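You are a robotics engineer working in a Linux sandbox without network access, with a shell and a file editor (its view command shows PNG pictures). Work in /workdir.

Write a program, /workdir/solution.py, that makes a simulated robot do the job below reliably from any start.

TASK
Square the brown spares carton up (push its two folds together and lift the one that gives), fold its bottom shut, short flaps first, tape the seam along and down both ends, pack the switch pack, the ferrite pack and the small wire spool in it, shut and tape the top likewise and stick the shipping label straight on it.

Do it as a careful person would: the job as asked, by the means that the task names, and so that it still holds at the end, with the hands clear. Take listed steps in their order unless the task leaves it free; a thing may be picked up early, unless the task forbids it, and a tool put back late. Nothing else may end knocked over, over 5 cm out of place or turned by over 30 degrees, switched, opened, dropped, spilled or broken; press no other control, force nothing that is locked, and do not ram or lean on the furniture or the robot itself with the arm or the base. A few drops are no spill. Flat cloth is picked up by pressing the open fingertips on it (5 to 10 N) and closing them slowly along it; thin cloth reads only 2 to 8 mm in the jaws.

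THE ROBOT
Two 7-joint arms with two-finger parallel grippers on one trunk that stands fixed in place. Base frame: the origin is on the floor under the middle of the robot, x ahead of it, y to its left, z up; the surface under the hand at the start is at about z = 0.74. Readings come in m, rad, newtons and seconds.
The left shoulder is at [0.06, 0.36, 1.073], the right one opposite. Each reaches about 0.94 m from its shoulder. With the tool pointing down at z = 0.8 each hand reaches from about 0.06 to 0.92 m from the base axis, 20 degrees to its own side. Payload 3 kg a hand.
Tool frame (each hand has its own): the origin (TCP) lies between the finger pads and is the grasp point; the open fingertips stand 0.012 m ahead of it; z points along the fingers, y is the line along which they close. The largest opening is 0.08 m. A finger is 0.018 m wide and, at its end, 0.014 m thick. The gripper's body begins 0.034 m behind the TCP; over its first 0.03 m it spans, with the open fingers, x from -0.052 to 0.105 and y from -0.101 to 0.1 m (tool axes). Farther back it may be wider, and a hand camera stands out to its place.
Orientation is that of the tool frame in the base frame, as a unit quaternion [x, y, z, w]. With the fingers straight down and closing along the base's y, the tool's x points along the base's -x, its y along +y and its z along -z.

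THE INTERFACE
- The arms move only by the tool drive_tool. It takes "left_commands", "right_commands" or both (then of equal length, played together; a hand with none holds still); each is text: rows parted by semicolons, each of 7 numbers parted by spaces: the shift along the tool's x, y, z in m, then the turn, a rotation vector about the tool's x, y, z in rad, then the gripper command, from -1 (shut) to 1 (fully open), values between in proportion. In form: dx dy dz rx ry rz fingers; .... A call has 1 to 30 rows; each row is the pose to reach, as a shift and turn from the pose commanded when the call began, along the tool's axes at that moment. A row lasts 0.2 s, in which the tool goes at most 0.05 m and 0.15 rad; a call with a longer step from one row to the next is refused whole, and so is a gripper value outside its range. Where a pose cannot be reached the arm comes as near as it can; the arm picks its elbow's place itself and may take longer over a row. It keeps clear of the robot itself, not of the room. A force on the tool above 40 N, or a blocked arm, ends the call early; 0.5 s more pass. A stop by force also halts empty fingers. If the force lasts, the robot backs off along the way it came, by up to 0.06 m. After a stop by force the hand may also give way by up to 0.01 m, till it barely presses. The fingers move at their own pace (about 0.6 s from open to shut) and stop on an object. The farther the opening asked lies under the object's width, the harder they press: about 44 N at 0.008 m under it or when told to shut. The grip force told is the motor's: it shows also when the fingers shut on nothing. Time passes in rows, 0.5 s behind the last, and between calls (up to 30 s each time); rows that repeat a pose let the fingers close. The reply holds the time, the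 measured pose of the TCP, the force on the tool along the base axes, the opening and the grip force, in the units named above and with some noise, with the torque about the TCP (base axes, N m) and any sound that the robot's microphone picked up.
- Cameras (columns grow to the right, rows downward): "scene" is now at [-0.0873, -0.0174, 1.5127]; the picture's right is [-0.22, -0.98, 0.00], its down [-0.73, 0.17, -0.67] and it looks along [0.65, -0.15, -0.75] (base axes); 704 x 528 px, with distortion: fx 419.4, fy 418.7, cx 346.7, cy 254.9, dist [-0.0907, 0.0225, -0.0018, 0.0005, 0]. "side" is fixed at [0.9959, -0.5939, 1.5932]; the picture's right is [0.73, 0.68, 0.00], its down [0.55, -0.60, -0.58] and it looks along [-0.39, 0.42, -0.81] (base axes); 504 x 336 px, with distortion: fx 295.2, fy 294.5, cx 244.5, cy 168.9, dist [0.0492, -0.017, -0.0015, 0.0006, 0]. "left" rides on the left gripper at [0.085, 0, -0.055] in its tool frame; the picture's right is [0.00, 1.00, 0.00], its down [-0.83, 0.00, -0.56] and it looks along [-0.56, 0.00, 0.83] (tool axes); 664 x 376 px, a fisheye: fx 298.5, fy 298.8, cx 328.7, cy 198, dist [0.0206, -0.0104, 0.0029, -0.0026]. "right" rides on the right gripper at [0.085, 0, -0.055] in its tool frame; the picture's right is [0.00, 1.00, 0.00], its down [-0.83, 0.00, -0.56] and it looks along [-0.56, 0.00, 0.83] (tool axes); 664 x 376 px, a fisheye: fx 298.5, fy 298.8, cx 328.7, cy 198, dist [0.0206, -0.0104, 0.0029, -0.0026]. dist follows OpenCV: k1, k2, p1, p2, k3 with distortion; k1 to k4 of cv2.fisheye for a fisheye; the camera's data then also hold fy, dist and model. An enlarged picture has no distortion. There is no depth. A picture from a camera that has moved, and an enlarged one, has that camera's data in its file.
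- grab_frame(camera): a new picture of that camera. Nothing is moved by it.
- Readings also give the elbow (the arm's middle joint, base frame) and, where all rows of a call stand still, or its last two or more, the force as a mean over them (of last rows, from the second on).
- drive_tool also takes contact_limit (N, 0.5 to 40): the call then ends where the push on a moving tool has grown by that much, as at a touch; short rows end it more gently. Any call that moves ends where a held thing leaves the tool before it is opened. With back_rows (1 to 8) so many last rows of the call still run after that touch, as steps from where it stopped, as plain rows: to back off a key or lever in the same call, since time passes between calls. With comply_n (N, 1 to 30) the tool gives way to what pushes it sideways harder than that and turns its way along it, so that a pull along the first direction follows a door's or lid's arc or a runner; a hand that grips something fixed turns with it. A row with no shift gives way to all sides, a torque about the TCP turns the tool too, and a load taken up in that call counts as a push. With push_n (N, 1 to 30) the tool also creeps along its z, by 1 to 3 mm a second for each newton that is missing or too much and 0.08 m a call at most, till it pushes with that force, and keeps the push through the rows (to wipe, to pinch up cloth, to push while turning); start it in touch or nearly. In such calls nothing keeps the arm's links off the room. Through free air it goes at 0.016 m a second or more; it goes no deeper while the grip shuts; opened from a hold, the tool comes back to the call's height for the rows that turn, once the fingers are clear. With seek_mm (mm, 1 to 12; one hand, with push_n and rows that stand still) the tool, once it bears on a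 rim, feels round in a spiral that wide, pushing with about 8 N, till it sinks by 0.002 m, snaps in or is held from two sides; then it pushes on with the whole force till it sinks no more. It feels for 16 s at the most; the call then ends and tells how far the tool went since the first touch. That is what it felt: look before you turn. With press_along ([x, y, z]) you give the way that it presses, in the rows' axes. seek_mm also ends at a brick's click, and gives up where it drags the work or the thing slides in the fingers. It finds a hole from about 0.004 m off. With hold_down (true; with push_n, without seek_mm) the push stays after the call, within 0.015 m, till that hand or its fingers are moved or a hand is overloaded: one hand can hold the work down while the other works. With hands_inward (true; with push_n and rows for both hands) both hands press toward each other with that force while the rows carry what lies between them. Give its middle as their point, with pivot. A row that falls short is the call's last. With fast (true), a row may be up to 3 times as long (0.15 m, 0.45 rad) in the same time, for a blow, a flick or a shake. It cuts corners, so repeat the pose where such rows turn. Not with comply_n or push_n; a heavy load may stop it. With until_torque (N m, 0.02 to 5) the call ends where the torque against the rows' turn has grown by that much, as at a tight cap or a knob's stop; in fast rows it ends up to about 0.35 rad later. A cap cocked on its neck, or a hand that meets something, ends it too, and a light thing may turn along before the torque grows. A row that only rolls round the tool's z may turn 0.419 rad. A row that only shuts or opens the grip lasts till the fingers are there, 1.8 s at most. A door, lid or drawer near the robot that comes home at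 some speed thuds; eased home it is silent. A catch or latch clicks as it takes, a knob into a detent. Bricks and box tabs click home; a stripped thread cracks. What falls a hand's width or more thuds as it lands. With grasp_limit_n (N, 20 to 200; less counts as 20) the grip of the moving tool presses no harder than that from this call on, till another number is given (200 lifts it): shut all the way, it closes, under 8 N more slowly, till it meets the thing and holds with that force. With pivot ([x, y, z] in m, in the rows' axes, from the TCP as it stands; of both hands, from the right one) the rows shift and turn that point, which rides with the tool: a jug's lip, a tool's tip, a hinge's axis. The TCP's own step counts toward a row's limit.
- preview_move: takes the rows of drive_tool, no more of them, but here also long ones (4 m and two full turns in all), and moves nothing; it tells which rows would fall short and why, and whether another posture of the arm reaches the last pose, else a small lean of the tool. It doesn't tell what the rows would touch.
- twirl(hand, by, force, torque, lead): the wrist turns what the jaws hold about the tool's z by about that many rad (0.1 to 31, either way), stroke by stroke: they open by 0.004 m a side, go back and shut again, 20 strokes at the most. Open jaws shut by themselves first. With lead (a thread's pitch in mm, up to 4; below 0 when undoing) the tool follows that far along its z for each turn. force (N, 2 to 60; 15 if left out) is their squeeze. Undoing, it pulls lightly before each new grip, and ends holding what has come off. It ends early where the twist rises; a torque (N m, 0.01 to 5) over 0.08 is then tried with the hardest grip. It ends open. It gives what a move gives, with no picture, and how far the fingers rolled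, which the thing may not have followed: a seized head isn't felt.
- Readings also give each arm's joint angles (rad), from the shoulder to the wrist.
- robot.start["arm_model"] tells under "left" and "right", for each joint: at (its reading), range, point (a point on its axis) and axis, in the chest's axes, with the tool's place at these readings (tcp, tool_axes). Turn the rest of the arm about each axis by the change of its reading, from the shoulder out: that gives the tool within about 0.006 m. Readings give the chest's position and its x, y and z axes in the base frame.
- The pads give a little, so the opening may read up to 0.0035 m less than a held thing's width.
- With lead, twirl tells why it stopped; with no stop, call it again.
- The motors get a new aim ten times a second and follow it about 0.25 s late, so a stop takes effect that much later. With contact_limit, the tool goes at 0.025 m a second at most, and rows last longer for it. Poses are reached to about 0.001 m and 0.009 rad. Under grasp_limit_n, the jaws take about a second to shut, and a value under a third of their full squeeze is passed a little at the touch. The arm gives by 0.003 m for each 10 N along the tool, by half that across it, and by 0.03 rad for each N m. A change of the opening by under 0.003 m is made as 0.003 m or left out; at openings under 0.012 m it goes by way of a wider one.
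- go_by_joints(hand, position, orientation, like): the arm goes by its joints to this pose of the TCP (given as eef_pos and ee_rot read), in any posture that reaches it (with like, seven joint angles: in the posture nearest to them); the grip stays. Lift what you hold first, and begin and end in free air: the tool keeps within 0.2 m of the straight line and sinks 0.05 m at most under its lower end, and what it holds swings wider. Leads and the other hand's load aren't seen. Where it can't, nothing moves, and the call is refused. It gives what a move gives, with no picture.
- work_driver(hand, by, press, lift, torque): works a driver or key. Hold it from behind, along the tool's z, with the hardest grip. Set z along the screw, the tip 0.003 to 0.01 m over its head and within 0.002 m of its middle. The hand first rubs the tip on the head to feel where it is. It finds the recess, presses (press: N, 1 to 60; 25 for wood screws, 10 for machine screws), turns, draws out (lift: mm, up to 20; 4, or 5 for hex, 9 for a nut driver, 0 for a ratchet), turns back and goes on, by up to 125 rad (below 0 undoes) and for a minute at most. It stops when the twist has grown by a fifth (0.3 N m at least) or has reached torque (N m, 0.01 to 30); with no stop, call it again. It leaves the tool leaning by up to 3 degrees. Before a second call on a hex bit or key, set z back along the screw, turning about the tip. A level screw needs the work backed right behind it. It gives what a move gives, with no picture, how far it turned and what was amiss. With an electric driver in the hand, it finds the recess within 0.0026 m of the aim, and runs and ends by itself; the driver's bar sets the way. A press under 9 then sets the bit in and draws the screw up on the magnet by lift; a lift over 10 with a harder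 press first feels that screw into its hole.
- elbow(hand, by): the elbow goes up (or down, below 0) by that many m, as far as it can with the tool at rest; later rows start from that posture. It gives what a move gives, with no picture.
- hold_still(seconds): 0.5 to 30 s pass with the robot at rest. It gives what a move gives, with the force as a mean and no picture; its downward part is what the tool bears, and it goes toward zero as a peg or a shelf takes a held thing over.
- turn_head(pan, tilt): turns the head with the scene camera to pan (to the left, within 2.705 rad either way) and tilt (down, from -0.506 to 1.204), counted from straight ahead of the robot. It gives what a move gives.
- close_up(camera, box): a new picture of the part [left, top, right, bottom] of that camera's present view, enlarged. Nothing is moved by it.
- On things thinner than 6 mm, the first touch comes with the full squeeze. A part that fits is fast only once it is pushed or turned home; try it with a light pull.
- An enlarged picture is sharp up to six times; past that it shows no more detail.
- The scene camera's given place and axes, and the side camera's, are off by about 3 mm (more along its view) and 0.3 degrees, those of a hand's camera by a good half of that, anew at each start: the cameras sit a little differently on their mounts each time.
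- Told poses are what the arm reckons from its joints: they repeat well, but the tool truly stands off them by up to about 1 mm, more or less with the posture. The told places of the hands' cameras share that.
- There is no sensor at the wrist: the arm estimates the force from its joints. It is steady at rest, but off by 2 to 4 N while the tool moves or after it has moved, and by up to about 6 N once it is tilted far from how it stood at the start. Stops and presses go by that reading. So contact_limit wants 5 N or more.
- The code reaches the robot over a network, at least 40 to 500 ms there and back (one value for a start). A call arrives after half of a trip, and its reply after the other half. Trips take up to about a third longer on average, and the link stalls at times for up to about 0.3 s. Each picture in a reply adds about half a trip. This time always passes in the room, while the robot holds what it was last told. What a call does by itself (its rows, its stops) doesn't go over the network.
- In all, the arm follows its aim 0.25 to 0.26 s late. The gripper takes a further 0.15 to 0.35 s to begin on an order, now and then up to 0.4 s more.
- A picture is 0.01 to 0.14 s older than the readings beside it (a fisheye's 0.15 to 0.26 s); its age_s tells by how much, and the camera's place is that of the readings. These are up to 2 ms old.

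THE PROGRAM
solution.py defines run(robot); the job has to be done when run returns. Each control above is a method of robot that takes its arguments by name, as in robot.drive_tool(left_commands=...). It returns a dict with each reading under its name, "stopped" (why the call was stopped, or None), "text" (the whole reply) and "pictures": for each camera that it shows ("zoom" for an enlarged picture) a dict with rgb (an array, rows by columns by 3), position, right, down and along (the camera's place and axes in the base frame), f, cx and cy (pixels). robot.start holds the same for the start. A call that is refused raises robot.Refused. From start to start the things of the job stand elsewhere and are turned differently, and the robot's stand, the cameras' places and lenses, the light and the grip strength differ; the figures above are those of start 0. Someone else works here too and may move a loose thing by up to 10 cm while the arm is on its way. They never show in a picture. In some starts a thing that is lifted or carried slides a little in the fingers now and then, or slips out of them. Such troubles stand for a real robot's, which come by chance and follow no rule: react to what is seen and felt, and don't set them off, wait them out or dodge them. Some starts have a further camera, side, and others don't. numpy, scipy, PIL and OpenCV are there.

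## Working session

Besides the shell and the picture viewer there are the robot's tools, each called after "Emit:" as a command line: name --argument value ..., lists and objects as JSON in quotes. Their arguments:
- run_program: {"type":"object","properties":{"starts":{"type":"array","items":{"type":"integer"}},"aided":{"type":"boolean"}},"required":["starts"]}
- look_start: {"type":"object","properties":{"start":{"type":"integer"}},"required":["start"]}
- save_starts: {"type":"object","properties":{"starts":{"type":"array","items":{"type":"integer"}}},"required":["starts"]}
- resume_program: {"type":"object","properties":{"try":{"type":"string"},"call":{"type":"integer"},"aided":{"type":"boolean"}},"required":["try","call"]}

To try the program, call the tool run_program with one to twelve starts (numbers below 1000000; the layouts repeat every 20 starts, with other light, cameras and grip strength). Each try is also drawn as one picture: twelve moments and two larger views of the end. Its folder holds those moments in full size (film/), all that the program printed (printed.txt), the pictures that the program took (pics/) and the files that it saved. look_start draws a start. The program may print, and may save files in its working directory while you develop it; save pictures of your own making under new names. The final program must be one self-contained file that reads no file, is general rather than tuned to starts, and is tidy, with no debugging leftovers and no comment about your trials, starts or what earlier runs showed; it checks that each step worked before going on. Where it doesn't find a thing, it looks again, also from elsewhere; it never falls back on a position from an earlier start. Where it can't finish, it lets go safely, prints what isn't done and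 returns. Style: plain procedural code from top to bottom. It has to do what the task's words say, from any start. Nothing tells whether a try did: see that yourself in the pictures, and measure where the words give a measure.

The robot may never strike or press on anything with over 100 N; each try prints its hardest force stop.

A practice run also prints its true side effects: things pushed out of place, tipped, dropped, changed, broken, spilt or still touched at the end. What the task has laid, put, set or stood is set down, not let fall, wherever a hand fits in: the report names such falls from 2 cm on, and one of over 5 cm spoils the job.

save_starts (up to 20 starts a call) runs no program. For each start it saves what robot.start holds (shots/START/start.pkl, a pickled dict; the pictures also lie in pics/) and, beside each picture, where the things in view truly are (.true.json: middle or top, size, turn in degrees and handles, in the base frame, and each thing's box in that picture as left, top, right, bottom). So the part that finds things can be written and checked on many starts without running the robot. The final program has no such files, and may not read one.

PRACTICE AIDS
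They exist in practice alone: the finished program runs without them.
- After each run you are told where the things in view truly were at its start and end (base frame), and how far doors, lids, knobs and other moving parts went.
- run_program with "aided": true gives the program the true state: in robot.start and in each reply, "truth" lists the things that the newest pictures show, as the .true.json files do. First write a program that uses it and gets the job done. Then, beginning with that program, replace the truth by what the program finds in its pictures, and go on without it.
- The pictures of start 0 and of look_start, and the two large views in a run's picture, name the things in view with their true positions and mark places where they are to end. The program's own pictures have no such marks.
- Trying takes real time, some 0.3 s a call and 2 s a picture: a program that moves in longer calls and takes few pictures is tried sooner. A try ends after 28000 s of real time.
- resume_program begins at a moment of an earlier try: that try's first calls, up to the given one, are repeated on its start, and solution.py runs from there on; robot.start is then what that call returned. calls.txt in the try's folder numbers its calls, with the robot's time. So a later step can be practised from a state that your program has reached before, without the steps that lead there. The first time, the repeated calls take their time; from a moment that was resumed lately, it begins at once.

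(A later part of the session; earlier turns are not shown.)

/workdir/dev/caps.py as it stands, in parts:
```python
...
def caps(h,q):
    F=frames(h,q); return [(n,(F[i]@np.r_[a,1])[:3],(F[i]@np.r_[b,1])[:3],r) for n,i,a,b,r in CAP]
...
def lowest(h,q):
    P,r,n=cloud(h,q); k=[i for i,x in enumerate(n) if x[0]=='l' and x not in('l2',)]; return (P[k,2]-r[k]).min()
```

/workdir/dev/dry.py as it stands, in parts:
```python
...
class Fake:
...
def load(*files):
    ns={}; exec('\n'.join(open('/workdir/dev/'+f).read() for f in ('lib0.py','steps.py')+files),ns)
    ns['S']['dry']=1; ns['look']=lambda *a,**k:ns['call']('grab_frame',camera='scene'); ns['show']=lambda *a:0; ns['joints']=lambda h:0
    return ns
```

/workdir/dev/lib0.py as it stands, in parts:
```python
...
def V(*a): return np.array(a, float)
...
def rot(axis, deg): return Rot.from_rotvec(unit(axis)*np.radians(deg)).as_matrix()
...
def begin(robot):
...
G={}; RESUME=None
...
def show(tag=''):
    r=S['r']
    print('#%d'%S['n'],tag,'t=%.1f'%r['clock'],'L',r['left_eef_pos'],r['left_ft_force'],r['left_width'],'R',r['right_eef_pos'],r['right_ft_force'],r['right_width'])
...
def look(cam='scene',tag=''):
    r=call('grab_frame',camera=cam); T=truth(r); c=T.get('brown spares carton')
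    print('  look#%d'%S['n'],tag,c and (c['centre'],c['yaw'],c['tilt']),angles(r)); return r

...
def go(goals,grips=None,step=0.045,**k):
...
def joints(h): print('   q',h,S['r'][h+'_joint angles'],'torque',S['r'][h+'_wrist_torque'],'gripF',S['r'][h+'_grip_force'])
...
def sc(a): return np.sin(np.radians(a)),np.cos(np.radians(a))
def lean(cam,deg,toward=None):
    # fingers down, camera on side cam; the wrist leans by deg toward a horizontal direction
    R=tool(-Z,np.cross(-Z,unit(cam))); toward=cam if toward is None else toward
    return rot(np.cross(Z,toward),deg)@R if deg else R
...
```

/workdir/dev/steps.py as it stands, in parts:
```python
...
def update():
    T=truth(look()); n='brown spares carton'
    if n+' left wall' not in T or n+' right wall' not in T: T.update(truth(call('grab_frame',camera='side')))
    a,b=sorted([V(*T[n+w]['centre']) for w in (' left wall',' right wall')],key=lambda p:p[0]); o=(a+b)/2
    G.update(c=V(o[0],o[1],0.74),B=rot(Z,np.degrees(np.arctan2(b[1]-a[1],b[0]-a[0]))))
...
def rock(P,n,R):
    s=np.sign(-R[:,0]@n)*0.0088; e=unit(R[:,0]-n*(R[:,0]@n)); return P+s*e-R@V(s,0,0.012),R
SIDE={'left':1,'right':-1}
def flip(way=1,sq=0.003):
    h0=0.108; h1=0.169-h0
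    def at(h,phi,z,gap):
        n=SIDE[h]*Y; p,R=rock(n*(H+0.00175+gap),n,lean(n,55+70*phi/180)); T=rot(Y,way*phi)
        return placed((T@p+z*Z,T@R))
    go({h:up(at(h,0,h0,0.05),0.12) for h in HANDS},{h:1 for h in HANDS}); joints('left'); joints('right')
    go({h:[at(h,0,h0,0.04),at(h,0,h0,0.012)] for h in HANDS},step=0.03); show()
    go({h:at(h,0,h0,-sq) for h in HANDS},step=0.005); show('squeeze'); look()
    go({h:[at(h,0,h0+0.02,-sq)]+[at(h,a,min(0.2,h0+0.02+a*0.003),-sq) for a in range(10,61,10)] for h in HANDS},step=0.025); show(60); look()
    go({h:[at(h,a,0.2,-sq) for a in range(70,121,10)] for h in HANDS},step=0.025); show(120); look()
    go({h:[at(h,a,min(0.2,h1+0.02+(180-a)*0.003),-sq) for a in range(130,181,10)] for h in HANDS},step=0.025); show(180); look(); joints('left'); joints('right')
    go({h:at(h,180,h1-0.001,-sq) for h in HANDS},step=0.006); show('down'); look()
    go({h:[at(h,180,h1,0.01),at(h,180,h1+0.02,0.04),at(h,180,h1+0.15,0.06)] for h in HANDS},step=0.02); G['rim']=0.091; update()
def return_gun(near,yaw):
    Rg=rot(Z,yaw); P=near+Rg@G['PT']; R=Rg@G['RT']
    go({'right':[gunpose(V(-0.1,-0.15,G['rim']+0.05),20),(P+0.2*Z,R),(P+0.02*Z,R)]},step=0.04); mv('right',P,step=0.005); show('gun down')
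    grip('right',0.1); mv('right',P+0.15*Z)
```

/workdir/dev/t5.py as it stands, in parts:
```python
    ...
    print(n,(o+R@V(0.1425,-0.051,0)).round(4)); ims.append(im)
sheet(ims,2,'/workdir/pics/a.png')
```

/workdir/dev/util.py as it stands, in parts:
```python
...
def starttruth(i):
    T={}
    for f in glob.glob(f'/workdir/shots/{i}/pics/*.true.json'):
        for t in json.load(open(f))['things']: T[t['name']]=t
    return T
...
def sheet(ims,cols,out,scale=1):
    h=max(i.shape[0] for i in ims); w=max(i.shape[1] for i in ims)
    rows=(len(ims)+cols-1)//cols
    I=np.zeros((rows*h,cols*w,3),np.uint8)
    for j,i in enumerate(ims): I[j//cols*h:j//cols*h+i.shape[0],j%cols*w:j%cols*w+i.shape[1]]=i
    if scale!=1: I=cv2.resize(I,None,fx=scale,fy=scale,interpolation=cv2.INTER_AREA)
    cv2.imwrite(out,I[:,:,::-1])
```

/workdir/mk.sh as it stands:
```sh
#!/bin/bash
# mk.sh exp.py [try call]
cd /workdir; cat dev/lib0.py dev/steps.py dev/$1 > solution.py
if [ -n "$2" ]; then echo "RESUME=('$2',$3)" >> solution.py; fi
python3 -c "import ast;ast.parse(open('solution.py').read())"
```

```bash
cd /workdir/dev; for f in e20 e27 e28 e29 e30 e31 e32 e33 e34 e35; do echo "=== $f"; cat $f.py; done; cat dry.py caps.py t6.py util.py
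```

```text
=== e20
def run(robot):
    begin(robot)
    c=truth(robot.start)['brown spares carton']; o=V(*c['centre'][:2],0.74)
    G.update(c=o,B=rot(Z,c['yaw']+90))
    open_up()
    stand_up(V(max(0.46,o[0]-0.04),o[1]-0.05,0.74),0)
    square()
    close_flaps()
    fetch_gun(o+V(0.04,-0.4,0))
=== e27
def ht(tag):
    r=call('grab_frame',camera='right'); print('  tilt',tag,handle_tilt(r['pictures']['right']),S['r']['right_width'],S['r']['right_wrist_torque'])
def gt():
    r=call('close_up',camera='side',box=G['box']); t=truth(r).get('red tape gun'); print('   gun',t and (t['centre'],t['yaw'],t['tilt']),list(truth(r))[:20] if not t else '')
def run(robot):
    begin(robot); S['cmd']['right']=(pose('right')[0],cmd('right')[1]); rim=G['rim']
    Rg=rot(Z,13); P=V(0.55,-0.449,0.769)+Rg@V(-0.046,-0.017,0); R=Rg@RT
    mv('right',P+0.26*Z,R,0.3); mv('right',P+0.08*Z); mv('right',P,step=0.02); show()
    mv('right',P-0.02*Z,contact_limit=6,step=0.003); show('touch')
    z=pose('right')[0][2]
    mv('right',V(P[0],P[1],z+0.0005),step=0.003); show(); grip('right',-1); show(); ht('table')
    G['PT']=V(-0.046,-0.017,z+0.0005-0.769)
    P=cmd('right')[0]
    mv('right',P+0.03*Z,step=0.01); show(); ht('low'); call('hold_still',seconds=3); ht('low+3')
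    mv('right',P+0.2*Z,step=0.03); show(); ht('high')
    mv('right',*gunpose(V(0.14,-0.1,rim+0.05),0),step=0.03); ht('upright'); joints('right')
    mv('right',*gunpose(V(0.15,0,rim+0.05),-10),step=0.03); ht('over'); show(); gz(); update()
=== e28
def ht(tag):
    r=call('grab_frame',camera='right'); print('  tilt',tag,handle_tilt(r['pictures']['right']),S['r']['right_width'],S['r']['right_wrist_torque'])
def run(robot):
    begin(robot); S['cmd']['left']=(pose('left')[0],cmd('left')[1]); rim=G['rim']
    mv('left',cmd('left')[0]-0.004*Z,step=0.003); show(); update()
    xw=L+0.00175+0.012; b=-45
    mv('right',*gunpose(V(xw+0.02,0,rim+0.02),b)); mv('right',*gunpose(V(xw+0.012,0,rim-0.045),b),step=0.02); show(); gz()
    f0=force('right')
    for d in (0.004,0.002,0,-0.002,-0.004,-0.006,-0.008):
        mv('right',*gunpose(V(xw+d,0,rim-0.045),b),step=0.005); show(d)
        if force('right')[0]-f0[0]>6: break
    gz(); look()
    mv('right',*gunpose(V(xw+d,0,rim-0.008),b),step=0.01); show(); gz(); look()
    top=rim+0.00175+0.012
    go({'right':[gunpose(V(xw-0.002,0,rim+0.004),-40),gunpose(V(xw-0.007,0,top-0.003),-35),gunpose(V(xw-0.016,0,top-0.002),-30),gunpose(V(0.085,0,top-0.003),-20)]},step=0.005); show(); gz(); look(); ht('top')
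    mv('right',*gunpose(V(0.085,0,top+0.03),-20),step=0.01); show(); gz(); look()
=== e29
def run(robot):
    begin(robot); rim=G['rim']; in_hand(); update()
    top=rim+0.00175+0.012; b=-10
    mv('right',*gunpose(V(0.1,0,top+0.015),b),step=0.01); f0=force('right')
    for d in (0.004,0.001,-0.001,-0.003,-0.005,-0.007):
        mv('right',*gunpose(V(0.1,0,top+d),b),step=0.005); show(d)
        if force('right')[2]-f0[2]>9: break
    gz(); look()
    p=cmd('left')[0]
    mv('left',p+0.012*Z,step=0.005); go({'left':[(p+V(0,0.07,0.012),None),(p+V(0,0.07,0),None)]},step=0.015); show(); look()
    mv('right',*gunpose(V(0.0,0,top+d),0),step=0.008); show(); gz(); look()
    mv('right',*gunpose(V(-0.1,0,top+d),30),step=0.008); show(); gz(W(-0.05,0,rim)); look(); in_hand(); joints('right')
=== e30
def run(robot):
    begin(robot); rim=G['rim']
    top=rim+0.00175+0.012; d=V(0.11,0,0)
    update(); show()
    mv('right',*gunpose(V(-0.095,0,top-0.003),30),step=0.008); show()
    xw=L+0.00175+0.012; b=60
    go({'right':[gunpose(V(-0.11,0,top-0.003),40),gunpose(V(-xw-0.002,0,top+0.002),50),gunpose(V(-xw-0.006,0,rim),b),gunpose(V(-xw-0.004,0,rim-0.012),b)]},step=0.008); show(); joints('right')
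    f0=force('right'); zoom('scene',W(-L,0,rim),60)
    for d in (0.002,0,-0.002,-0.004,-0.006,-0.008):
        mv('right',*gunpose(V(-xw-d,0,rim-0.012),b),step=0.005); show(d)
        if force('right')[0]-f0[0]<-5: break
    mv('right',*gunpose(V(-xw-d,0,rim-0.05),b),step=0.008); show(); zoom('scene',W(-L,0,rim),60); look()
    for b in (50,44,40,36,32,28):
        mv('right',*gunpose(V(-xw-d,0,rim-0.05),b),step=0.008); show(b)
    zoom('scene',W(-L,0,rim),60); look()
    mv('right',*gunpose(V(-xw-0.03,0,rim-0.05),b),step=0.008); show(); zoom('scene',W(-L,0,rim),60); in_hand()
=== e31
def gt(tag):
    r=call('grab_frame',camera='right'); t=truth(r).get('red tape gun'); m=handle_tilt(r['pictures']['right'])
    p,R=pose('right'); Rg=R@G['RT'].T; rol=G['B'].T@(p+Rg@(ROLLER-G['PT'])-G['c'])
    print('#%d'%S['n'],tag,'F',force('right'),'w',S['r']['right_width'],'nominal roller',(rol-V(-L-0.00175,0,G['rim'])).round(4),'gun off',t and (V(*t['centre'])-(p-Rg@G['PT'])).round(4),t and t['tilt'],m)
def run(robot):
    begin(robot); rim=G['rim']
    top=rim+0.00175+0.012; d=V(0.06,0,0)
    go({h:(cmd(h)[0]+d,None) for h in HANDS},step=0.015); mv('left',cmd('left')[0]+V(-0.002,0,-0.002),step=0.005); update(); show()
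    mv('right',*gunpose(V(-0.095,0,top-0.004),30),step=0.008); gt('top')
    xw=L+0.00175+0.012; b=60
    go({'right':[gunpose(V(-0.11,0,top-0.004),40),gunpose(V(-xw-0.002,0,top+0.002),50),gunpose(V(-xw-0.008,0,rim),b)]},step=0.008); gt('round')
    for z in (-0.01,-0.02,-0.03,-0.04):
        mv('right',*gunpose(V(-xw-0.008,0,rim+z),b),step=0.005); gt(z)
        if force('right')[2]>10: break
    zoom('side',W(-L,0,rim),50); zoom('scene',W(-L,0,rim),50); look()
=== e32
def run(robot):
    begin(robot); rim=G['rim']; xw=L+0.00175+0.012; b=60; z=rim-0.045
    mv('right',*gunpose(V(-xw-0.006,0,z),b),step=0.005); f0=force('right')
    for d in (0.001,-0.001,-0.003,-0.005,-0.007,-0.009):
        mv('right',*gunpose(V(-xw-d,0,z),b),step=0.005); gt(d)
        if force('right')[0]-f0[0]<-6: break
    zoom('scene',W(-L,0,rim),50)
    d+=0.003
    for b in (54,48,44,40,36,32):
        r=mv('right',*gunpose(V(-xw-d,0,z),b),step=0.005); gt(b)
        if np.linalg.norm(force('right'))>14: break
    zoom('scene',W(-L,0,rim),50); look()
    mv('right',*gunpose(V(-xw-0.03,0,z),b),step=0.008); gt('off')
    mv('right',*gunpose(V(-xw-0.05,-0.05,z+0.02),b),step=0.01); gt('off'); zoom('scene',W(-L,0,rim),50)
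=== e33
def run(robot):
    begin(robot); in_hand()
    go({'left':[up(cmd('left'),0.02),(cmd('left')[0]+V(-0.03,0.1,0.12),None)]}); update()
    return_gun(V(0.55,-0.449,0.769),13); update()
    flip()
=== e34
def run(robot):
    begin(robot); h0=0.108; way=1
    def at(h,phi,z,gap):
        n=SIDE[h]*Y; p,R=rock(n*(H+0.00175+gap),n,lean(n,55+70*phi/180)); T=rot(Y,way*phi)
        return placed((T@p+z*Z,T@R))
    go({h:at(h,0,h0+0.01,-0.003) for h in HANDS},step=0.005); show('up'); look()
    go({h:at(h,0,h0+0.01,-0.006) for h in HANDS},step=0.005); show('sq'); look()
    go({h:at(h,0,h0+0.04,-0.006) for h in HANDS},step=0.01); show('up'); look(); zoom('side',W(0,0,0.12),50)
    call('hold_still',seconds=3); show(); look()
    go({h:[at(h,a,h0+0.04,-0.006) for a in (10,20)] for h in HANDS},step=0.01); show(20); look(); zoom('side',W(0,0,0.12),50)
=== e35
def run(robot):
    begin(robot)
    def at(h,tilt,z,gap,u=0):
        n=SIDE[h]*Y; p,R=rock(n*(H+0.00175+gap),n,lean(n,90-tilt+1e-3)); return placed((p+z*Z+u*X,R))
    go({h:at(h,35,0.108,0.012) for h in HANDS},step=0.01)
    for tilt,z in ((16,0.13),(20,0.13),(24,0.13),(28,0.13),(32,0.13),(45,0.13),(35,0.06)):
        go({h:at(h,tilt,z,0.012) for h in HANDS},step=0.02)
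        go({h:[at(h,tilt,z,-0.003),at(h,tilt,z,-0.003),at(h,tilt,z+0.008,-0.003)] for h in HANDS},step=0.005); show((tilt,z)); look()
        go({h:[at(h,tilt,z,-0.003),at(h,tilt,z,0.012)] for h in HANDS},step=0.005)
import caps, numpy as np, pickle, sys
from scipy.spatial.transform import Rotation as Rot
class Fake:
    def __init__(s,start=16,null=0.0,verbose=True):
        s.start=pickle.load(open(f'/workdir/shots/{start}/start.pkl','rb')); s.null=null; s.n=0; s.verbose=verbose; s.worst=[9,9,0]
        s.q={h:np.array(s.start[h+'_joint angles']) for h in ('left','right')}; s.cmd={h:s.pose(h) for h in s.q}; s.g={h:1 for h in s.q}
    def pose(s,h): T=caps.frames(h,s.q[h])[7]; return T[:3,3],T[:3,:3]
    def reply(s):
        r={'text':'','stopped':None,'clock':0}
        for h in s.q:
            p,R=s.cmd[h]; r.update({h+'_eef_pos':list(p.round(4)),h+'_ee_rot':list(Rot.from_matrix(R).as_quat()),h+'_ft_force':[0,0,0],h+'_width':0.003,h+'_grip_force':0,h+'_joint angles':list(s.q[h].round(2)),h+'_wrist_torque':[0,0,0]})
        return r
    def drive_tool(s,**k):
        s.n+=1; rows={h:np.array([[float(v) for v in r.split()] for r in k[h+'_commands'].split(';')]) for h in s.q if h+'_commands' in k}
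        c0=dict(s.cmd); best=(9,); err=0; mg={h:(9,0) for h in s.q}; jump=0
        for i in range(len(next(iter(rows.values())))):
            for h,r in rows.items():
                p,R=c0[h]; s.cmd[h]=(p+R@r[i,:3],R@Rot.from_rotvec(r[i,3:6]).as_matrix()); q0=s.q[h]
                s.q[h],e=caps.ik(h,*s.cmd[h],s.q[h],iters=12 if s.null else 30,null=s.null); err=max(err,e); jump=max(jump,abs(s.q[h]-q0).max())
                m=np.minimum(s.q[h]-caps.RG[:,0],caps.RG[:,1]-s.q[h]); mg[h]=min(mg[h],(m.min(),m.argmin()))
            best=min(best,caps.clear(s.q['left'],s.q['right']))
        s.worst=[min(s.worst[0],best[0]),min(s.worst[1],*[mg[h][0] for h in rows]),max(s.worst[2],err)]
        if s.verbose: print('%3d clear %.3f %s-%s err %.3f jump %.2f'%(s.n,*best,err,jump),*['%s %s m%.2f/%d'%(h[0],s.q[h].round(2),*mg[h]) for h in rows])
        return s.reply()
    def go_by_joints(s,hand,position,orientation,like=None):
        s.n+=1; s.cmd[hand]=(np.array(position),Rot.from_quat(orientation).as_matrix())
        s.q[hand],e=caps.ik(hand,*s.cmd[hand],s.q[hand] if like is None else like,iters=100)
        if s.verbose: print(s.n,'joints',hand,s.q[hand].round(2),round(e,4))
        return s.reply()
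    def grab_frame(s,**k): s.n+=1; return s.reply()
def load(*files):
    ns={}; exec('\n'.join(open('/workdir/dev/'+f).read() for f in ('lib0.py','steps.py')+files),ns)
    ns['S']['dry']=1; ns['look']=lambda *a,**k:ns['call']('grab_frame',camera='scene'); ns['show']=lambda *a:0; ns['joints']=lambda h:0
    return ns
from util import *
import itertools
DH=[(0,0.333,0),(0,0,-1),(0,0.316,1),(0.0825,0,1),(-0.0825,0.384,-1),(0,0,1),(0.088,0,1)]
SGS={'left':V(-1,1,-1,-1,-1,-1,-1),'right':V(1,1,1,-1,1,-1,1)}; OFS={'left':V(0,0,0,0,0,np.pi,-np.pi/4),'right':V(0,0,0,0,0,np.pi,np.pi/4)}
RG=np.array([[-2.86,2.86],[-1.73,1.73],[-2.86,2.86],[0.10,3.04],[-2.86,2.86],[-0.58,3.12],[-3.65,2.08]])
TOOL={}
def frames(h,q):
    T=np.eye(4); T[:3,3]=(0.06,0.36 if h=='left' else -0.36,0.74); out=[]
    for (a,d,al),t in zip(DH,SGS[h]*q+OFS[h]):
        ca,sa=(1,0) if al==0 else (0,al); c,s=np.cos(t),np.sin(t)
        T=T@np.array([[c,-s,0,a],[s*ca,c*ca,-sa,-d*sa],[s*sa,c*sa,ca,d*ca],[0,0,0,1]]); out.append(T)
    out.append(T@TOOL[h]); return out
def ik(h,p,R,q,iters=40,null=0.0):
    q=np.array(q,float); mid=RG.mean(1); half=(RG[:,1]-RG[:,0])/2
    for i in range(iters):
        F=frames(h,q); P=F[7][:3,3]
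        e=np.r_[p-P,0.3*cv2.Rodrigues(R@F[7][:3,:3].T)[0].ravel()]
        if np.linalg.norm(e)<2e-4 and i>0 and (null==0 or i>=iters-8): break
        ax=np.array([f[:3,2] for f in F[:7]])*SGS[h][:,None]; pts=np.array([f[:3,3] for f in F[:7]])
        J=np.r_[np.cross(ax,P-pts).T,0.3*ax.T]; u=(q-mid)/half
        w=1/(1+np.maximum(0,np.abs(u)-0.8)**2*2000); Ji=(w[:,None]*J.T)@np.linalg.inv(J@(w[:,None]*J.T)+1e-5*np.eye(6))
        dq=Ji@e
        if null and i<iters-8: dq+=(np.eye(7)-Ji@J)@(-null*4*u**3)
        dq*=min(1,0.3/max(1e-9,abs(dq).max())); q=np.clip(q+dq,RG[:,0],RG[:,1])
    return q,np.linalg.norm(e)
CAP=[('l2',1,(0,0,-.06),(0,0,.06),.06),('l3',2,(0,0,-.22),(0,0,-.07),.06),('l4',3,(0,0,-.06),(0,0,.06),.06),
 ('l5a',4,(0,0,-.31),(0,0,-.21),.06),('l5b',4,(0,.08,-.2),(0,.08,-.06),.028),('l5c',4,(0,.04,0),(0,.08,0),.048),('l6',5,(0,0,-.03),(0,0,.012),.048),('l7',6,(0,0,-.04),(0,0,.07),.044),
 ('body',7,(0,-.08,-.06),(0,.08,-.06),.025),('body2',7,(0,-.07,-.085),(0,.07,-.085),.028),('bbox',7,(-.036,0,-.064),(-.036,0,-.072),.019),('cam',7,(.094,-.006,-.07),(.094,.006,-.07),.016),('bar',7,(.03,0,-.1),(.08,0,-.073),.01),
 ('fing',7,(0,0,.003),(0,0,-.035),.012)]
def caps(h,q):
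    F=frames(h,q); return [(n,(F[i]@np.r_[a,1])[:3],(F[i]@np.r_[b,1])[:3],r) for n,i,a,b,r in CAP]
def cloud(h,q):
    P=[];r=[];n=[]
    for name,a,b,rad in caps(h,q):
        k=max(2,int(np.linalg.norm(b-a)/0.015)+1); P+=list(np.linspace(a,b,k)); r+=[rad]*k; n+=[name]*k
    return np.array(P),np.array(r),n
def clear(ql,qr):
    a,ra,na=cloud('left',ql); b,rb,nb=cloud('right',qr)
    D=np.linalg.norm(a[:,None]-b[None],axis=2)-ra[:,None]-rb[None]; i,j=np.unravel_index(D.argmin(),D.shape)
    return D[i,j],na[i],nb[j]
def _fit():
    s=pickle.load(open('/workdir/shots/0/start.pkl','rb'))
    for h in ('left','right'):
        T=np.eye(4); T[:3,3]=s[h+'_eef_pos']; T[:3,:3]=Rot.from_quat(s[h+'_ee_rot']).as_matrix(); TOOL[h]=np.eye(4)
        TOOL[h]=np.linalg.inv(frames(h,np.array(s[h+'_joint angles']))[6])@T
    print(s['arm_model']['left']['range'],s['arm_model']['right']['range']) if __name__=='__main__' else 0
_fit()
if __name__=='__main__':
    print(TOOL)
    for h,q in (('left',[-0.087, 0.695, 1.103, 2.538, -2.599, 1.061, 1.154]),('left',[-1.161, -0.215, 2.04, 2.34, -0.553, 0.428, 1.389]),('right',[0.171, 0.047, 0.236, 2.272, 0.106, 1.072, -2.794])):
        print(frames(h,np.array(q))[7][:3].round(3))
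def family(h,p,R,n=60,seed=0,sep=0.45):
    rng=np.random.default_rng(seed); out=[]
    for i in range(n):
        q=rng.uniform(RG[:,0],RG[:,1])*V(.6,.6,.8,1,1,1,1); q,e=ik(h,p,R,q,iters=60)
        m=np.minimum(q-RG[:,0],RG[:,1]-q).min()
        if e<1e-3 and m>0.12 and all(abs(q-o).max()>sep for o,_ in out): out.append((q,m))
    return sorted(out,key=lambda o:frames(h,o[0])[3][2,3],reverse=True)
def lowest(h,q):
    P,r,n=cloud(h,q); k=[i for i,x in enumerate(n) if x[0]=='l' and x not in('l2',)]; return (P[k,2]-r[k]).min()
import dry,sys,numpy as np
for (x,y,yaw) in ((0.485,-0.09,20),(0.6,-0.28,0),(0.6,-0.1,0)):
  for way in (1,-1):
    ns=dry.load(); f=dry.Fake(16,verbose=True); ns['begin'](f); ns['update']=lambda:0
    ns['G'].update(c=np.array([x,y,0.74]),B=ns['rot']((0,0,1),yaw),rim=0.167); print(x,y,yaw,way)
    f.verbose=(x==0.485); ns['flip'](way); print('  worst',np.round(f.worst,3))
import sys,json,glob,pickle
sys.path.insert(0,'/workdir/dev')
from lib0 import *
def loadpic(f):
    d=json.load(open(f[:-4]+'.json'))
    for k in ('position','right','down','along','dist'):
        if k in d: d[k]=np.array(d[k],float)
    d['rgb']=cv2.imread(f)[:,:,::-1].copy(); return d
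def starttruth(i):
    T={}
    for f in glob.glob(f'/workdir/shots/{i}/pics/*.true.json'):
        for t in json.load(open(f))['things']: T[t['name']]=t
    return T
def ortho(pic,o,ex,ey,w,h,res):
    # picture of the plane through o; columns along ex, rows along ey
    u,v=np.meshgrid((np.arange(w)-w/2)*res,(np.arange(h)-h/2)*res)
    P=o+u[...,None]*ex+v[...,None]*ey
    m=proj(pic,P.reshape(-1,3)).reshape(h,w,2).astype(np.float32)
    return cv2.remap(pic['rgb'],m[...,0],m[...,1],cv2.INTER_LINEAR)
def sheet(ims,cols,out,scale=1):
    h=max(i.shape[0] for i in ims); w=max(i.shape[1] for i in ims)
    rows=(len(ims)+cols-1)//cols
    I=np.zeros((rows*h,cols*w,3),np.uint8)
    for j,i in enumerate(ims): I[j//cols*h:j//cols*h+i.shape[0],j%cols*w:j%cols*w+i.shape[1]]=i
    if scale!=1: I=cv2.resize(I,None,fx=scale,fy=scale,interpolation=cv2.INTER_AREA)
    cv2.imwrite(out,I[:,:,::-1])
```

View /workdir/start0/pics/000_scene.png

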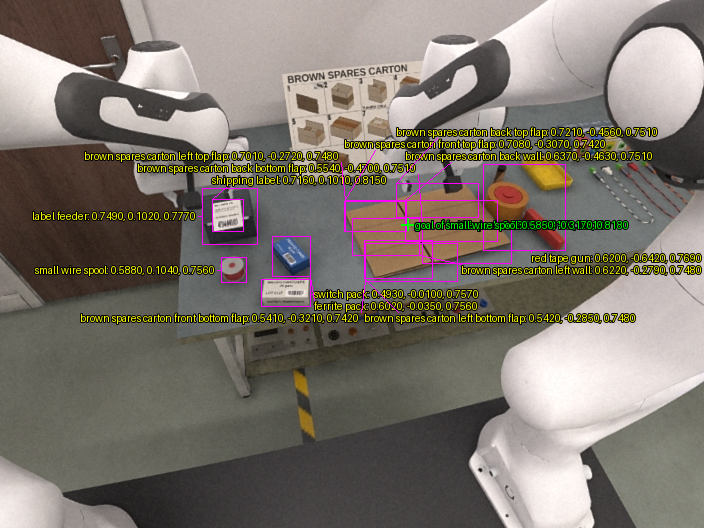

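```bash
cd /workdir/dev; python3 - <<'E'
s=open('steps.py').read()
a=s.index('def flip(way'); b=s.index('def return_gun')
new='''def flip(c1=None,yaw1=None,sq=0.003,tilt=12):
    TALL=0.169; c0=G['c']; yaw0=np.degrees(np.arctan2(G['B'][1,0],G['B'][0,0]))
    c1=c0 if c1 is None else c1; yaw1=yaw0 if yaw1 is None else yaw1
    def at(h,phi,w,lift,gap):
        n=SIDE[h]*Y; p,R=rock(V(-0.04,0,w-TALL/2)+n*(H+0.00175+gap),n,lean(n,90-tilt+2*tilt*phi/180+1e-3)); T=rot(Y,phi); s,c=sc(phi)
        B=rot(Z,yaw0+(yaw1-yaw0)*phi/180); o=c0+(c1-c0)*phi/180
        return o+B@(T@p+(abs(s)*(L+0.00175)+abs(c)*TALL/2+lift)*Z),B@T@R
    w0,w1=0.15,0.088
    def two(Ls,**k): return go({h:[at(h,*a) for a in Ls] for h in HANDS},**k)
    go({h:at(h,0,w0,0.1,0.05) for h in HANDS},{h:1 for h in HANDS}); joints('left'); joints('right')
    two([(0,w0,0,0.04),(0,w0,0,0.012)],step=0.03); show()
    two([(0,w0,0,-sq)],step=0.005); show('squeeze'); look()
    two([(a,w0,0.015,-sq) for a in range(0,91,10)],step=0.025); show(90); look()
    two([(90,w0,-0.001,-sq)],step=0.006); show('down')
    two([(90,w0,0,0.008),(90,w1,0,0.008)],step=0.012); look()
    two([(90,w1,0,-sq)],step=0.005); show('squeeze')
    two([(a,w1,0.015,-sq) for a in range(90,181,10)],step=0.025); show(180); look(); joints('left'); joints('right')
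    two([(180,w1,-0.001,-sq)],step=0.006); show('down'); look()
    two([(180,w1,0,0.01),(180,w1,0.03,0.04),(180,w1,0.15,0.06)],step=0.02); G['rim']=0.091; update()
'''
open('steps.py','w').write(s[:a]+new+s[b:])
E
cat > t6.py <<'E'
import dry,sys,numpy as np,caps
for (x,y,yaw) in ((0.485,-0.09,20),(0.6,-0.28,0),(0.6,-0.1,0),(0.52,-0.25,20)):
    ns=dry.load(); f=dry.Fake(16,verbose=True); ns['begin'](f); ns['update']=lambda:0
    ns['G'].update(c=np.array([x,y,0.74]),B=ns['rot']((0,0,1),yaw),rim=0.167); print(x,y,yaw)
    f.verbose=(x==0.485); 
    old=f.drive_tool
    low=[]
    def dt(**k):
        r=old(**k); low.append([round(caps.lowest(h,f.q[h])-0.74,3) for h in f.q]); return r
    f.drive_tool=dt
    ns['flip'](); print('  worst',np.round(f.worst,3),np.min(low,0))
E
python3 t6.py
cat > e36.py <<'E'
def run(robot):
    begin(robot); update()
    flip()
E
cd ..; ./mk.sh e36.py 050_start16 199; grep -n "" runs/050_start16/calls.txt | sed -n '195,204p' | cut -c1-150
```

```text
0.485 -0.09 20
  1 clear 0.255 fing-fing err 0.000 jump 0.34 l [ 0.84 -0.19 -0.24  2.77  2.35  0.9  -2.78] m0.27/3 r [-0.23  0.25  0.08  2.22  1.03  1.69 -2.55] m0.69/3
  2 clear 0.179 fing-fing err 0.000 jump 0.09 l [ 0.85  0.22 -0.21  2.64  2.5   1.15 -2.93] m0.28/3 r [-0.17  0.45  0.11  2.24  1.08  1.52 -2.71] m0.80/3
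  3 clear 0.149 fing-fing err 0.000 jump 0.01 l [ 0.86  0.24 -0.19  2.6   2.52  1.13 -2.92] m0.34/4 r [-0.16  0.44  0.13  2.26  1.11  1.5  -2.71] m0.78/3
  5 clear 0.145 fing-fing err 0.000 jump 0.17 l [ 0.66  0.41 -0.24  2.43  2.35  1.42 -1.28] m0.34/4 r [-0.08  0.7   0.09  1.87  1.24  1.72 -1.01] m0.77/3
  7 clear 0.145 fing-fing err 0.000 jump 0.01 l [ 0.65  0.45 -0.24  2.41  2.36  1.44 -1.3 ] m0.50/4 r [-0.08  0.74  0.09  1.85  1.23  1.71 -1.03] m0.99/1
  8 clear 0.157 fing-fing err 0.000 jump 0.04 l [ 0.68  0.37 -0.18  2.56  2.43  1.45 -1.38] m0.43/4 r [-0.11  0.63  0.05  2.05  1.18  1.73 -1.13] m0.99/1
 10 clear 0.145 fing-fing err 0.000 jump 0.01 l [ 0.68  0.38 -0.16  2.54  2.45  1.43 -1.38] m0.41/4 r [-0.1   0.62  0.06  2.06  1.2   1.71 -1.13] m0.98/3
 11 clear 0.145 fing-fing err 0.000 jump 0.15 l [ 0.56  0.48 -0.07  2.4   2.36  1.19  0.21] m0.39/4 r [ 0.05  0.71 -0.04  1.95  1.2   1.55  0.46] m0.95/3
 13 clear 0.149 fing-fing err 0.000 jump 0.01 l [ 0.56  0.53 -0.07  2.38  2.36  1.22  0.19] m0.50/4 r [ 0.05  0.75 -0.03  1.93  1.2   1.54  0.44] m0.98/1
 15 clear 0.168 fing-fing err 0.000 jump 0.06 l [ 0.53 -0.01 -0.13  2.64  2.16  1.04  0.43] m0.40/3 r [-0.02  0.47 -0.1   1.95  1.12  1.73  0.64] m0.98/1
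  worst [0.145 0.274 0.   ] [0.067 0.068]
0.6 -0.28 0
  worst [0.145 0.612 0.   ] [0.068 0.068]
0.6 -0.1 0
  worst [0.145 0.582 0.   ] [0.068 0.068]
0.52 -0.25 20
  worst [0.145 0.168 0.   ] [0.068 0.068]
195:195 278.0 s drive_tool
196:196 279.9 s drive_tool
197:197 281.4 s drive_tool
198:198 283.4 s drive_tool
199:199 283.6 s grab_frame
200:200 287.3 s drive_tool
201:201 289.4 s drive_tool
202:202 291.1 s drive_tool
203:203 291.4 s grab_frame
204:204 294.6 s drive_tool
```

Emit:
resume_program --try "050_start16" --call 199 --aided true

```text
start 16: the program ran to its end; ended at 312 s after 17 calls; force stops 0; side effects: none; picture: runs/054_start16/film.png
truly, at the start (base frame, m): brown spares carton middle [0.479, -0.062, 0.742], turned -93.0 degrees; switch pack middle [0.417, 0.214, 0.757], turned -89.0 degrees; brown spares carton inside top [0.44, -0.06, 0.818], turned -93.0 degrees; ferrite pack middle [0.513, 0.177, 0.756], turned -108.0 degrees; small wire spool middle [0.454, 0.323, 0.756], turned 88.0 degrees; shipping label middle [0.605, 0.289, 0.815], turned -95.0 degrees; label feeder middle [0.638, 0.286, 0.777], turned -95.0 degrees; carton leaflet middle [0.88, -0.137, 0.873], turned -86.0 degrees; brown spares carton front top flap middle [0.563, -0.066, 0.742], turned to 0.0 degrees (shut 90.0, open 0.0); brown spares carton left top flap middle [0.561, -0.031, 0.748], turned to 0.0 degrees (shut 90.0, open 0.0); brown spares carton back top flap middle [0.555, -0.216, 0.751], turned to 0.0 degrees (shut 90.0, open 0.0); brown spares carton left wall middle [0.481, -0.027, 0.748], turned to 2.0 degrees (shut 90.0, open 0.0); brown spares carton back wall middle [0.472, -0.211, 0.751], turned to 178.0 degrees (shut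 90.0, open 0.0); brown spares carton left bottom flap middle [0.401, -0.022, 0.748], turned to 0.0 degrees (shut 90.0, open 0.0); brown spares carton front bottom flap middle [0.396, -0.057, 0.742], turned to 0.0 degrees (shut 90.0, open 0.0); brown spares carton back bottom flap middle [0.388, -0.207, 0.751], turned to 0.0 degrees (shut 90.0, open 0.0)
truly, at the end (base frame, m): brown spares carton middle [0.64, -0.185, 0.787], turned -180.0 degrees; switch pack middle [0.417, 0.214, 0.757], turned -89.0 degrees; ferrite pack middle [0.513, 0.177, 0.756], turned -108.0 degrees; small wire spool middle [0.454, 0.323, 0.756], turned 88.0 degrees; shipping label middle [0.605, 0.289, 0.815], turned -95.0 degrees; brown spares carton front top flap middle [0.64, -0.184, 0.871], turned to 0.8 degrees (shut 90.0, open 0.0); brown spares carton back top flap middle [0.632, -0.032, 0.871], turned to 1.1 degrees (shut 90.0, open 0.0); brown spares carton left top flap middle [0.749, -0.107, 0.867], turned to -1.3 degrees (shut 90.0, open 0.0); brown spares carton back wall middle [0.632, -0.031, 0.787], turned to 92.5 degrees (shut 90.0, open 0.0); brown spares carton right top flap middle [0.525, -0.109, 0.867], turned to 0.7 degrees (shut 90.0, open 0.0); brown spares carton left wall middle [0.748, -0.107, 0.787], turned to 87.5 degrees (shut 90.0, open 0.0); brown spares carton front bottom flap middle [0.639, -0.147, 0.742], turned to 90.1 degrees (shut 90.0, open 0.0); brown spares carton back bottom flap middle [0.633, -0.07, 0.742], turned to 90.1 degrees (shut 90.0, open 0.0); brown spares carton left bottom flap middle [0.71, -0.109, 0.746], turned to 89.8 degrees (shut 90.0, open 0.0); carton leaflet middle [0.88, -0.137, 0.873], turned -86.0 degrees; brown spares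 carton right wall middle [0.524, -0.109, 0.787], turned to 87.5 degrees (shut 90.0, open 0.0)
truly, parts that move: brown spares carton front top flap turns from 90 (shut) to 0 (open) degrees: 0 at the start, 0 to 0.8 on the way, 0.8 at the end; brown spares carton left top flap turns from 90 (shut) to 0 (open) degrees: 0 at the start, -1.3 to 0 on the way, -1.3 at the end; brown spares carton back top flap turns from 90 (shut) to 0 (open) degrees: 0 at the start, 0 to 1.1 on the way, 1.1 at the end; brown spares carton left wall turns from 90 (shut) to 0 (open) degrees: 2 at the start, 2 to 87.5 on the way, 87.5 at the end; brown spares carton back wall turns from 90 (shut) to 0 (open) degrees: 178 at the start, 92.5 to 178 on the way, 92.5 at the end; brown spares carton left bottom flap turns from 90 (shut) to 0 (open) degrees: 0 at the start, 0 to 89.9 on the way, 89.8 at the end; brown spares carton front bottom flap turns from 90 (shut) to 0 (open) degrees: 0 at the start, 0 to 90.2 on the way, 90.1 at the end; brown spares carton back bottom flap turns from 90 (shut) to 0 (open) degrees: 0 at the start, 0 to 90.2 on the way, 90.1 at the end
  look#200  ([0.632, -0.185, 0.861], 1.0, 90) bb=90 bt=1 bw=92 fb=90 lb=90 lw=88 rb=90 rw=88
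   q left [0.066, 0.349, 0.237, 2.11, 1.621, 1.152, -2.436] torque [-0.66, 0.0, 0.01] gripF 0.1
   q right [-1.312, 0.908, 1.299, 2.185, 0.623, 0.935, -2.11] torque [-0.39, 0.33, 0.26] gripF 0.0
#202  t=290.2 L [0.5915, -0.0044, 0.8903] [1.7, 5.1, -2.5] 0.08 R [0.5943, -0.2134, 0.8915] [1.9, 0.7, 2.1] 0.08
#203 squeeze t=291.9 L [0.5927, -0.0165, 0.8907] [1.6, 10.4, -2.4] 0.08 R [0.595, -0.2004, 0.8918] [1.3, -6.4, 3.4] 0.08
  look#204  ([0.632, -0.185, 0.861], 1.0, 90) bb=90 bt=1 bw=92 fb=90 lb=90 lt=-1 lw=88 rb=90 rt=1 rw=88
#205 90 t=295.9 L [0.6986, -0.016, 0.9052] [2.3, 9.4, -1.7] 0.08 R [0.7007, -0.1969, 0.9059] [2.7, -6.3, 2.3] 0.08
  look#206  ([0.674, -0.184, 0.869], -117.0, 90) bb=90 bt=1 bw=92 fb=90 ft=1 lt=-1 lw=88 rb=90 rw=88
#207 down t=298.1 L [0.6986, -0.0163, 0.8921] [0.9, 8.7, 1.9] 0.079 R [0.701, -0.1984, 0.8933] [3.4, -7.6, 8.3] 0.08
  look#209  ([0.673, -0.183, 0.853], 91.0, 87) bb=90 bt=1 bw=92 fb=90 ft=1 lt=-1 lw=88 rb=90 rt=1 rw=88
#210 squeeze t=302.5 L [0.636, -0.016, 0.8926] [1.4, 11.7, -5.1] 0.08 R [0.6388, -0.1989, 0.893] [1.9, -8.0, 5.6] 0.08
#211 180 t=306.1 L [0.6713, -0.0157, 0.8386] [-1.0, 9.0, -3.0] 0.08 R [0.6761, -0.1997, 0.8373] [3.6, -5.1, 1.5] 0.08
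  look#212  ([0.64, -0.183, 0.796], -180.0, 88) bb=90 bt=1 bw=92 fb=90 ft=1 lb=90 lt=-1 lw=88 rb=90 rt=1 rw=88
   q left [0.113, 0.897, 0.267, 1.635, 1.566, 1.063, 0.628] torque [-0.62, 0.09, -0.36] gripF 0.0
   q right [-0.588, 0.965, 0.648, 1.763, 0.981, 1.07, 0.714] torque [-0.22, 0.2, -0.25] gripF 0.1
#213 down t=308.2 L [0.6723, -0.0156, 0.8247] [0.0, 9.1, 0.6] 0.08 R [0.6754, -0.1998, 0.8229] [1.0, -7.1, 8.4] 0.08
  look#214  ([0.64, -0.185, 0.787], -180.0, 90) bb=90 bt=1 bw=92 fb=90 ft=1 lb=90 lt=-1 lw=88 rb=90 rt=1 rw=88
  look#216  ([0.64, -0.185, 0.787], -180.0, 90) bb=90 bt=1 bw=92 fb=90 ft=1 lb=90 lt=-1 lw=88 rt=1 rw=88
```

View /workdir/runs/054_start16/film.png

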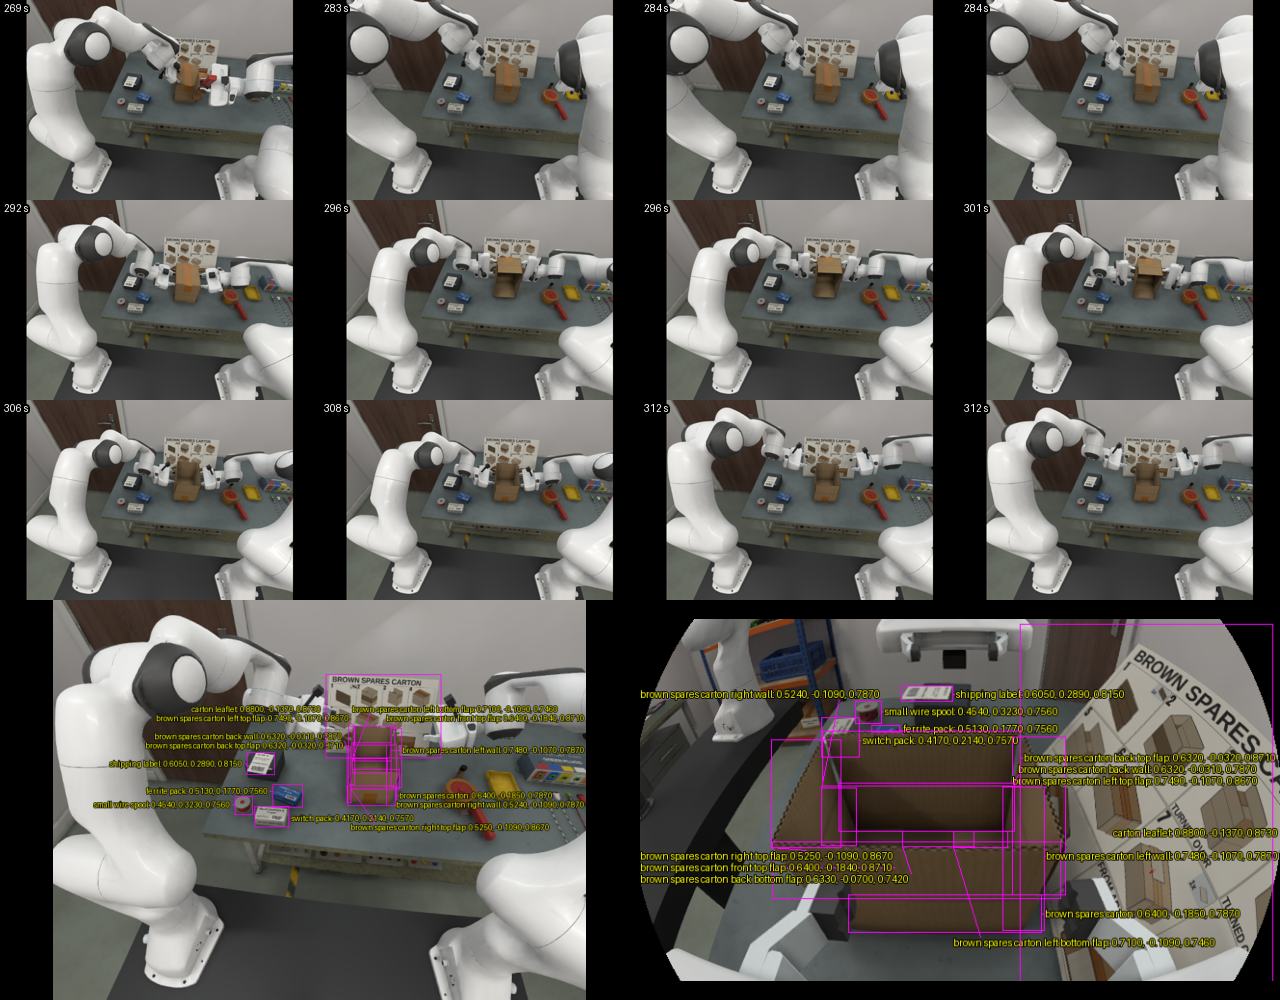

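```bash
cd /workdir
cd dev; cat > t7.py <<'E'
from util import *
import matplotlib
E
cat > t7.py <<'E'
from util import *
ims=[]
for i in range(20):
    T=starttruth(i); im=np.full((260,400,3),255,np.uint8)
    c=T['brown spares carton']; o=V(*c['centre'][:2])
    px=lambda p:(int(200-(p[1]-o[1]+0.02)*330),int(150-(p[0]-o[0])*330))
    def rect(c,sz,yaw,col):
        R=rot(Z,yaw)[:2,:2]; cv2.polylines(im,[np.array([px(V(*c[:2])+R@V(a*sz[0]/2,b*sz[1]/2)) for a,b in((1,1),(1,-1),(-1,-1),(-1,1))])],True,col,1)
    rect(o+rot(Z,c['yaw'])[:2,:2]@V(0.075,0),(0.37,0.241),c['yaw'],(150,100,50))
    for n,col in(('switch pack',(0,0,0)),('ferrite pack',(0,0,255)),('label feeder',(90,90,90)),('shipping label',(0,160,0)),('red tape gun',(255,0,0)),('carton leaflet',(200,0,200))):
        if n in T: rect(T[n]['centre'],T[n]['size'],T[n]['yaw'],col)
    if 'small wire spool' in T: cv2.circle(im,px(T['small wire spool']['centre']),9,(255,100,0))
    cv2.putText(im,'%d: %.2f %.2f'%(i,*o),(5,15),0,0.5,(0,0,0)); im[0]=0; im[:,0]=0
    ims.append(im)
    if i==0: print({k:v for k,v in T.items() if 'carton ' not in k})
sheet(ims,4,'/workdir/pics/a.png')
E
python3 t7.py
```

```text
{'brown spares carton': {'name': 'brown spares carton', 'centre': [0.625, -0.314, 0.742], 'size': [0.22, 0.091, 0.004], 'yaw': -85.0, 'tilt': 0, 'foot_top_z': [0.74, 0.743], 'box': [79, 113, 114, 181]}, 'switch pack': {'name': 'switch pack', 'centre': [0.493, -0.01, 0.757], 'size': [0.1, 0.052, 0.034], 'yaw': -102.0, 'tilt': 0, 'foot_top_z': [0.74, 0.774], 'box': [135, -12, 260, 82]}, 'ferrite pack': {'name': 'ferrite pack', 'centre': [0.602, -0.035, 0.756], 'size': [0.09, 0.05, 0.032], 'yaw': -157.0, 'tilt': 0, 'foot_top_z': [0.74, 0.772], 'box': [148, 83, 239, 183]}, 'small wire spool': {'name': 'small wire spool',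 'centre': [0.588, 0.104, 0.756], 'size': [0.054, 0.054, 0.032], 'yaw': 76.0, 'tilt': 0, 'foot_top_z': [0.74, 0.772], 'box': [291, 91, 346, 149]}, 'shipping label': {'name': 'shipping label', 'centre': [0.716, 0.101, 0.815], 'size': [0.07, 0.1, 0.0], 'yaw': -89.0, 'tilt': 0, 'foot_top_z': [0.814, 0.816], 'box': [279, 215, 349, 282]}, 'label feeder': {'name': 'label feeder', 'centre': [0.749, 0.102, 0.777], 'size': [0.12, 0.118, 0.075], 'yaw': -89.0, 'tilt': 0, 'foot_top_z': [0.74, 0.815], 'box': [260, 201, 372, 301]}, 'red tape gun': {'name': 'red tape gun', 'centre': [0.62, -0.642, 0.769], 'size': [0.307, 0.125, 0.058], 'yaw': 10.0, 'tilt': 0, 'foot_top_z': [0.74, 0.798], 'handles': [[0.531, -0.675, 0.769]], 'box': [-12, 169, 5, 244]}}
```

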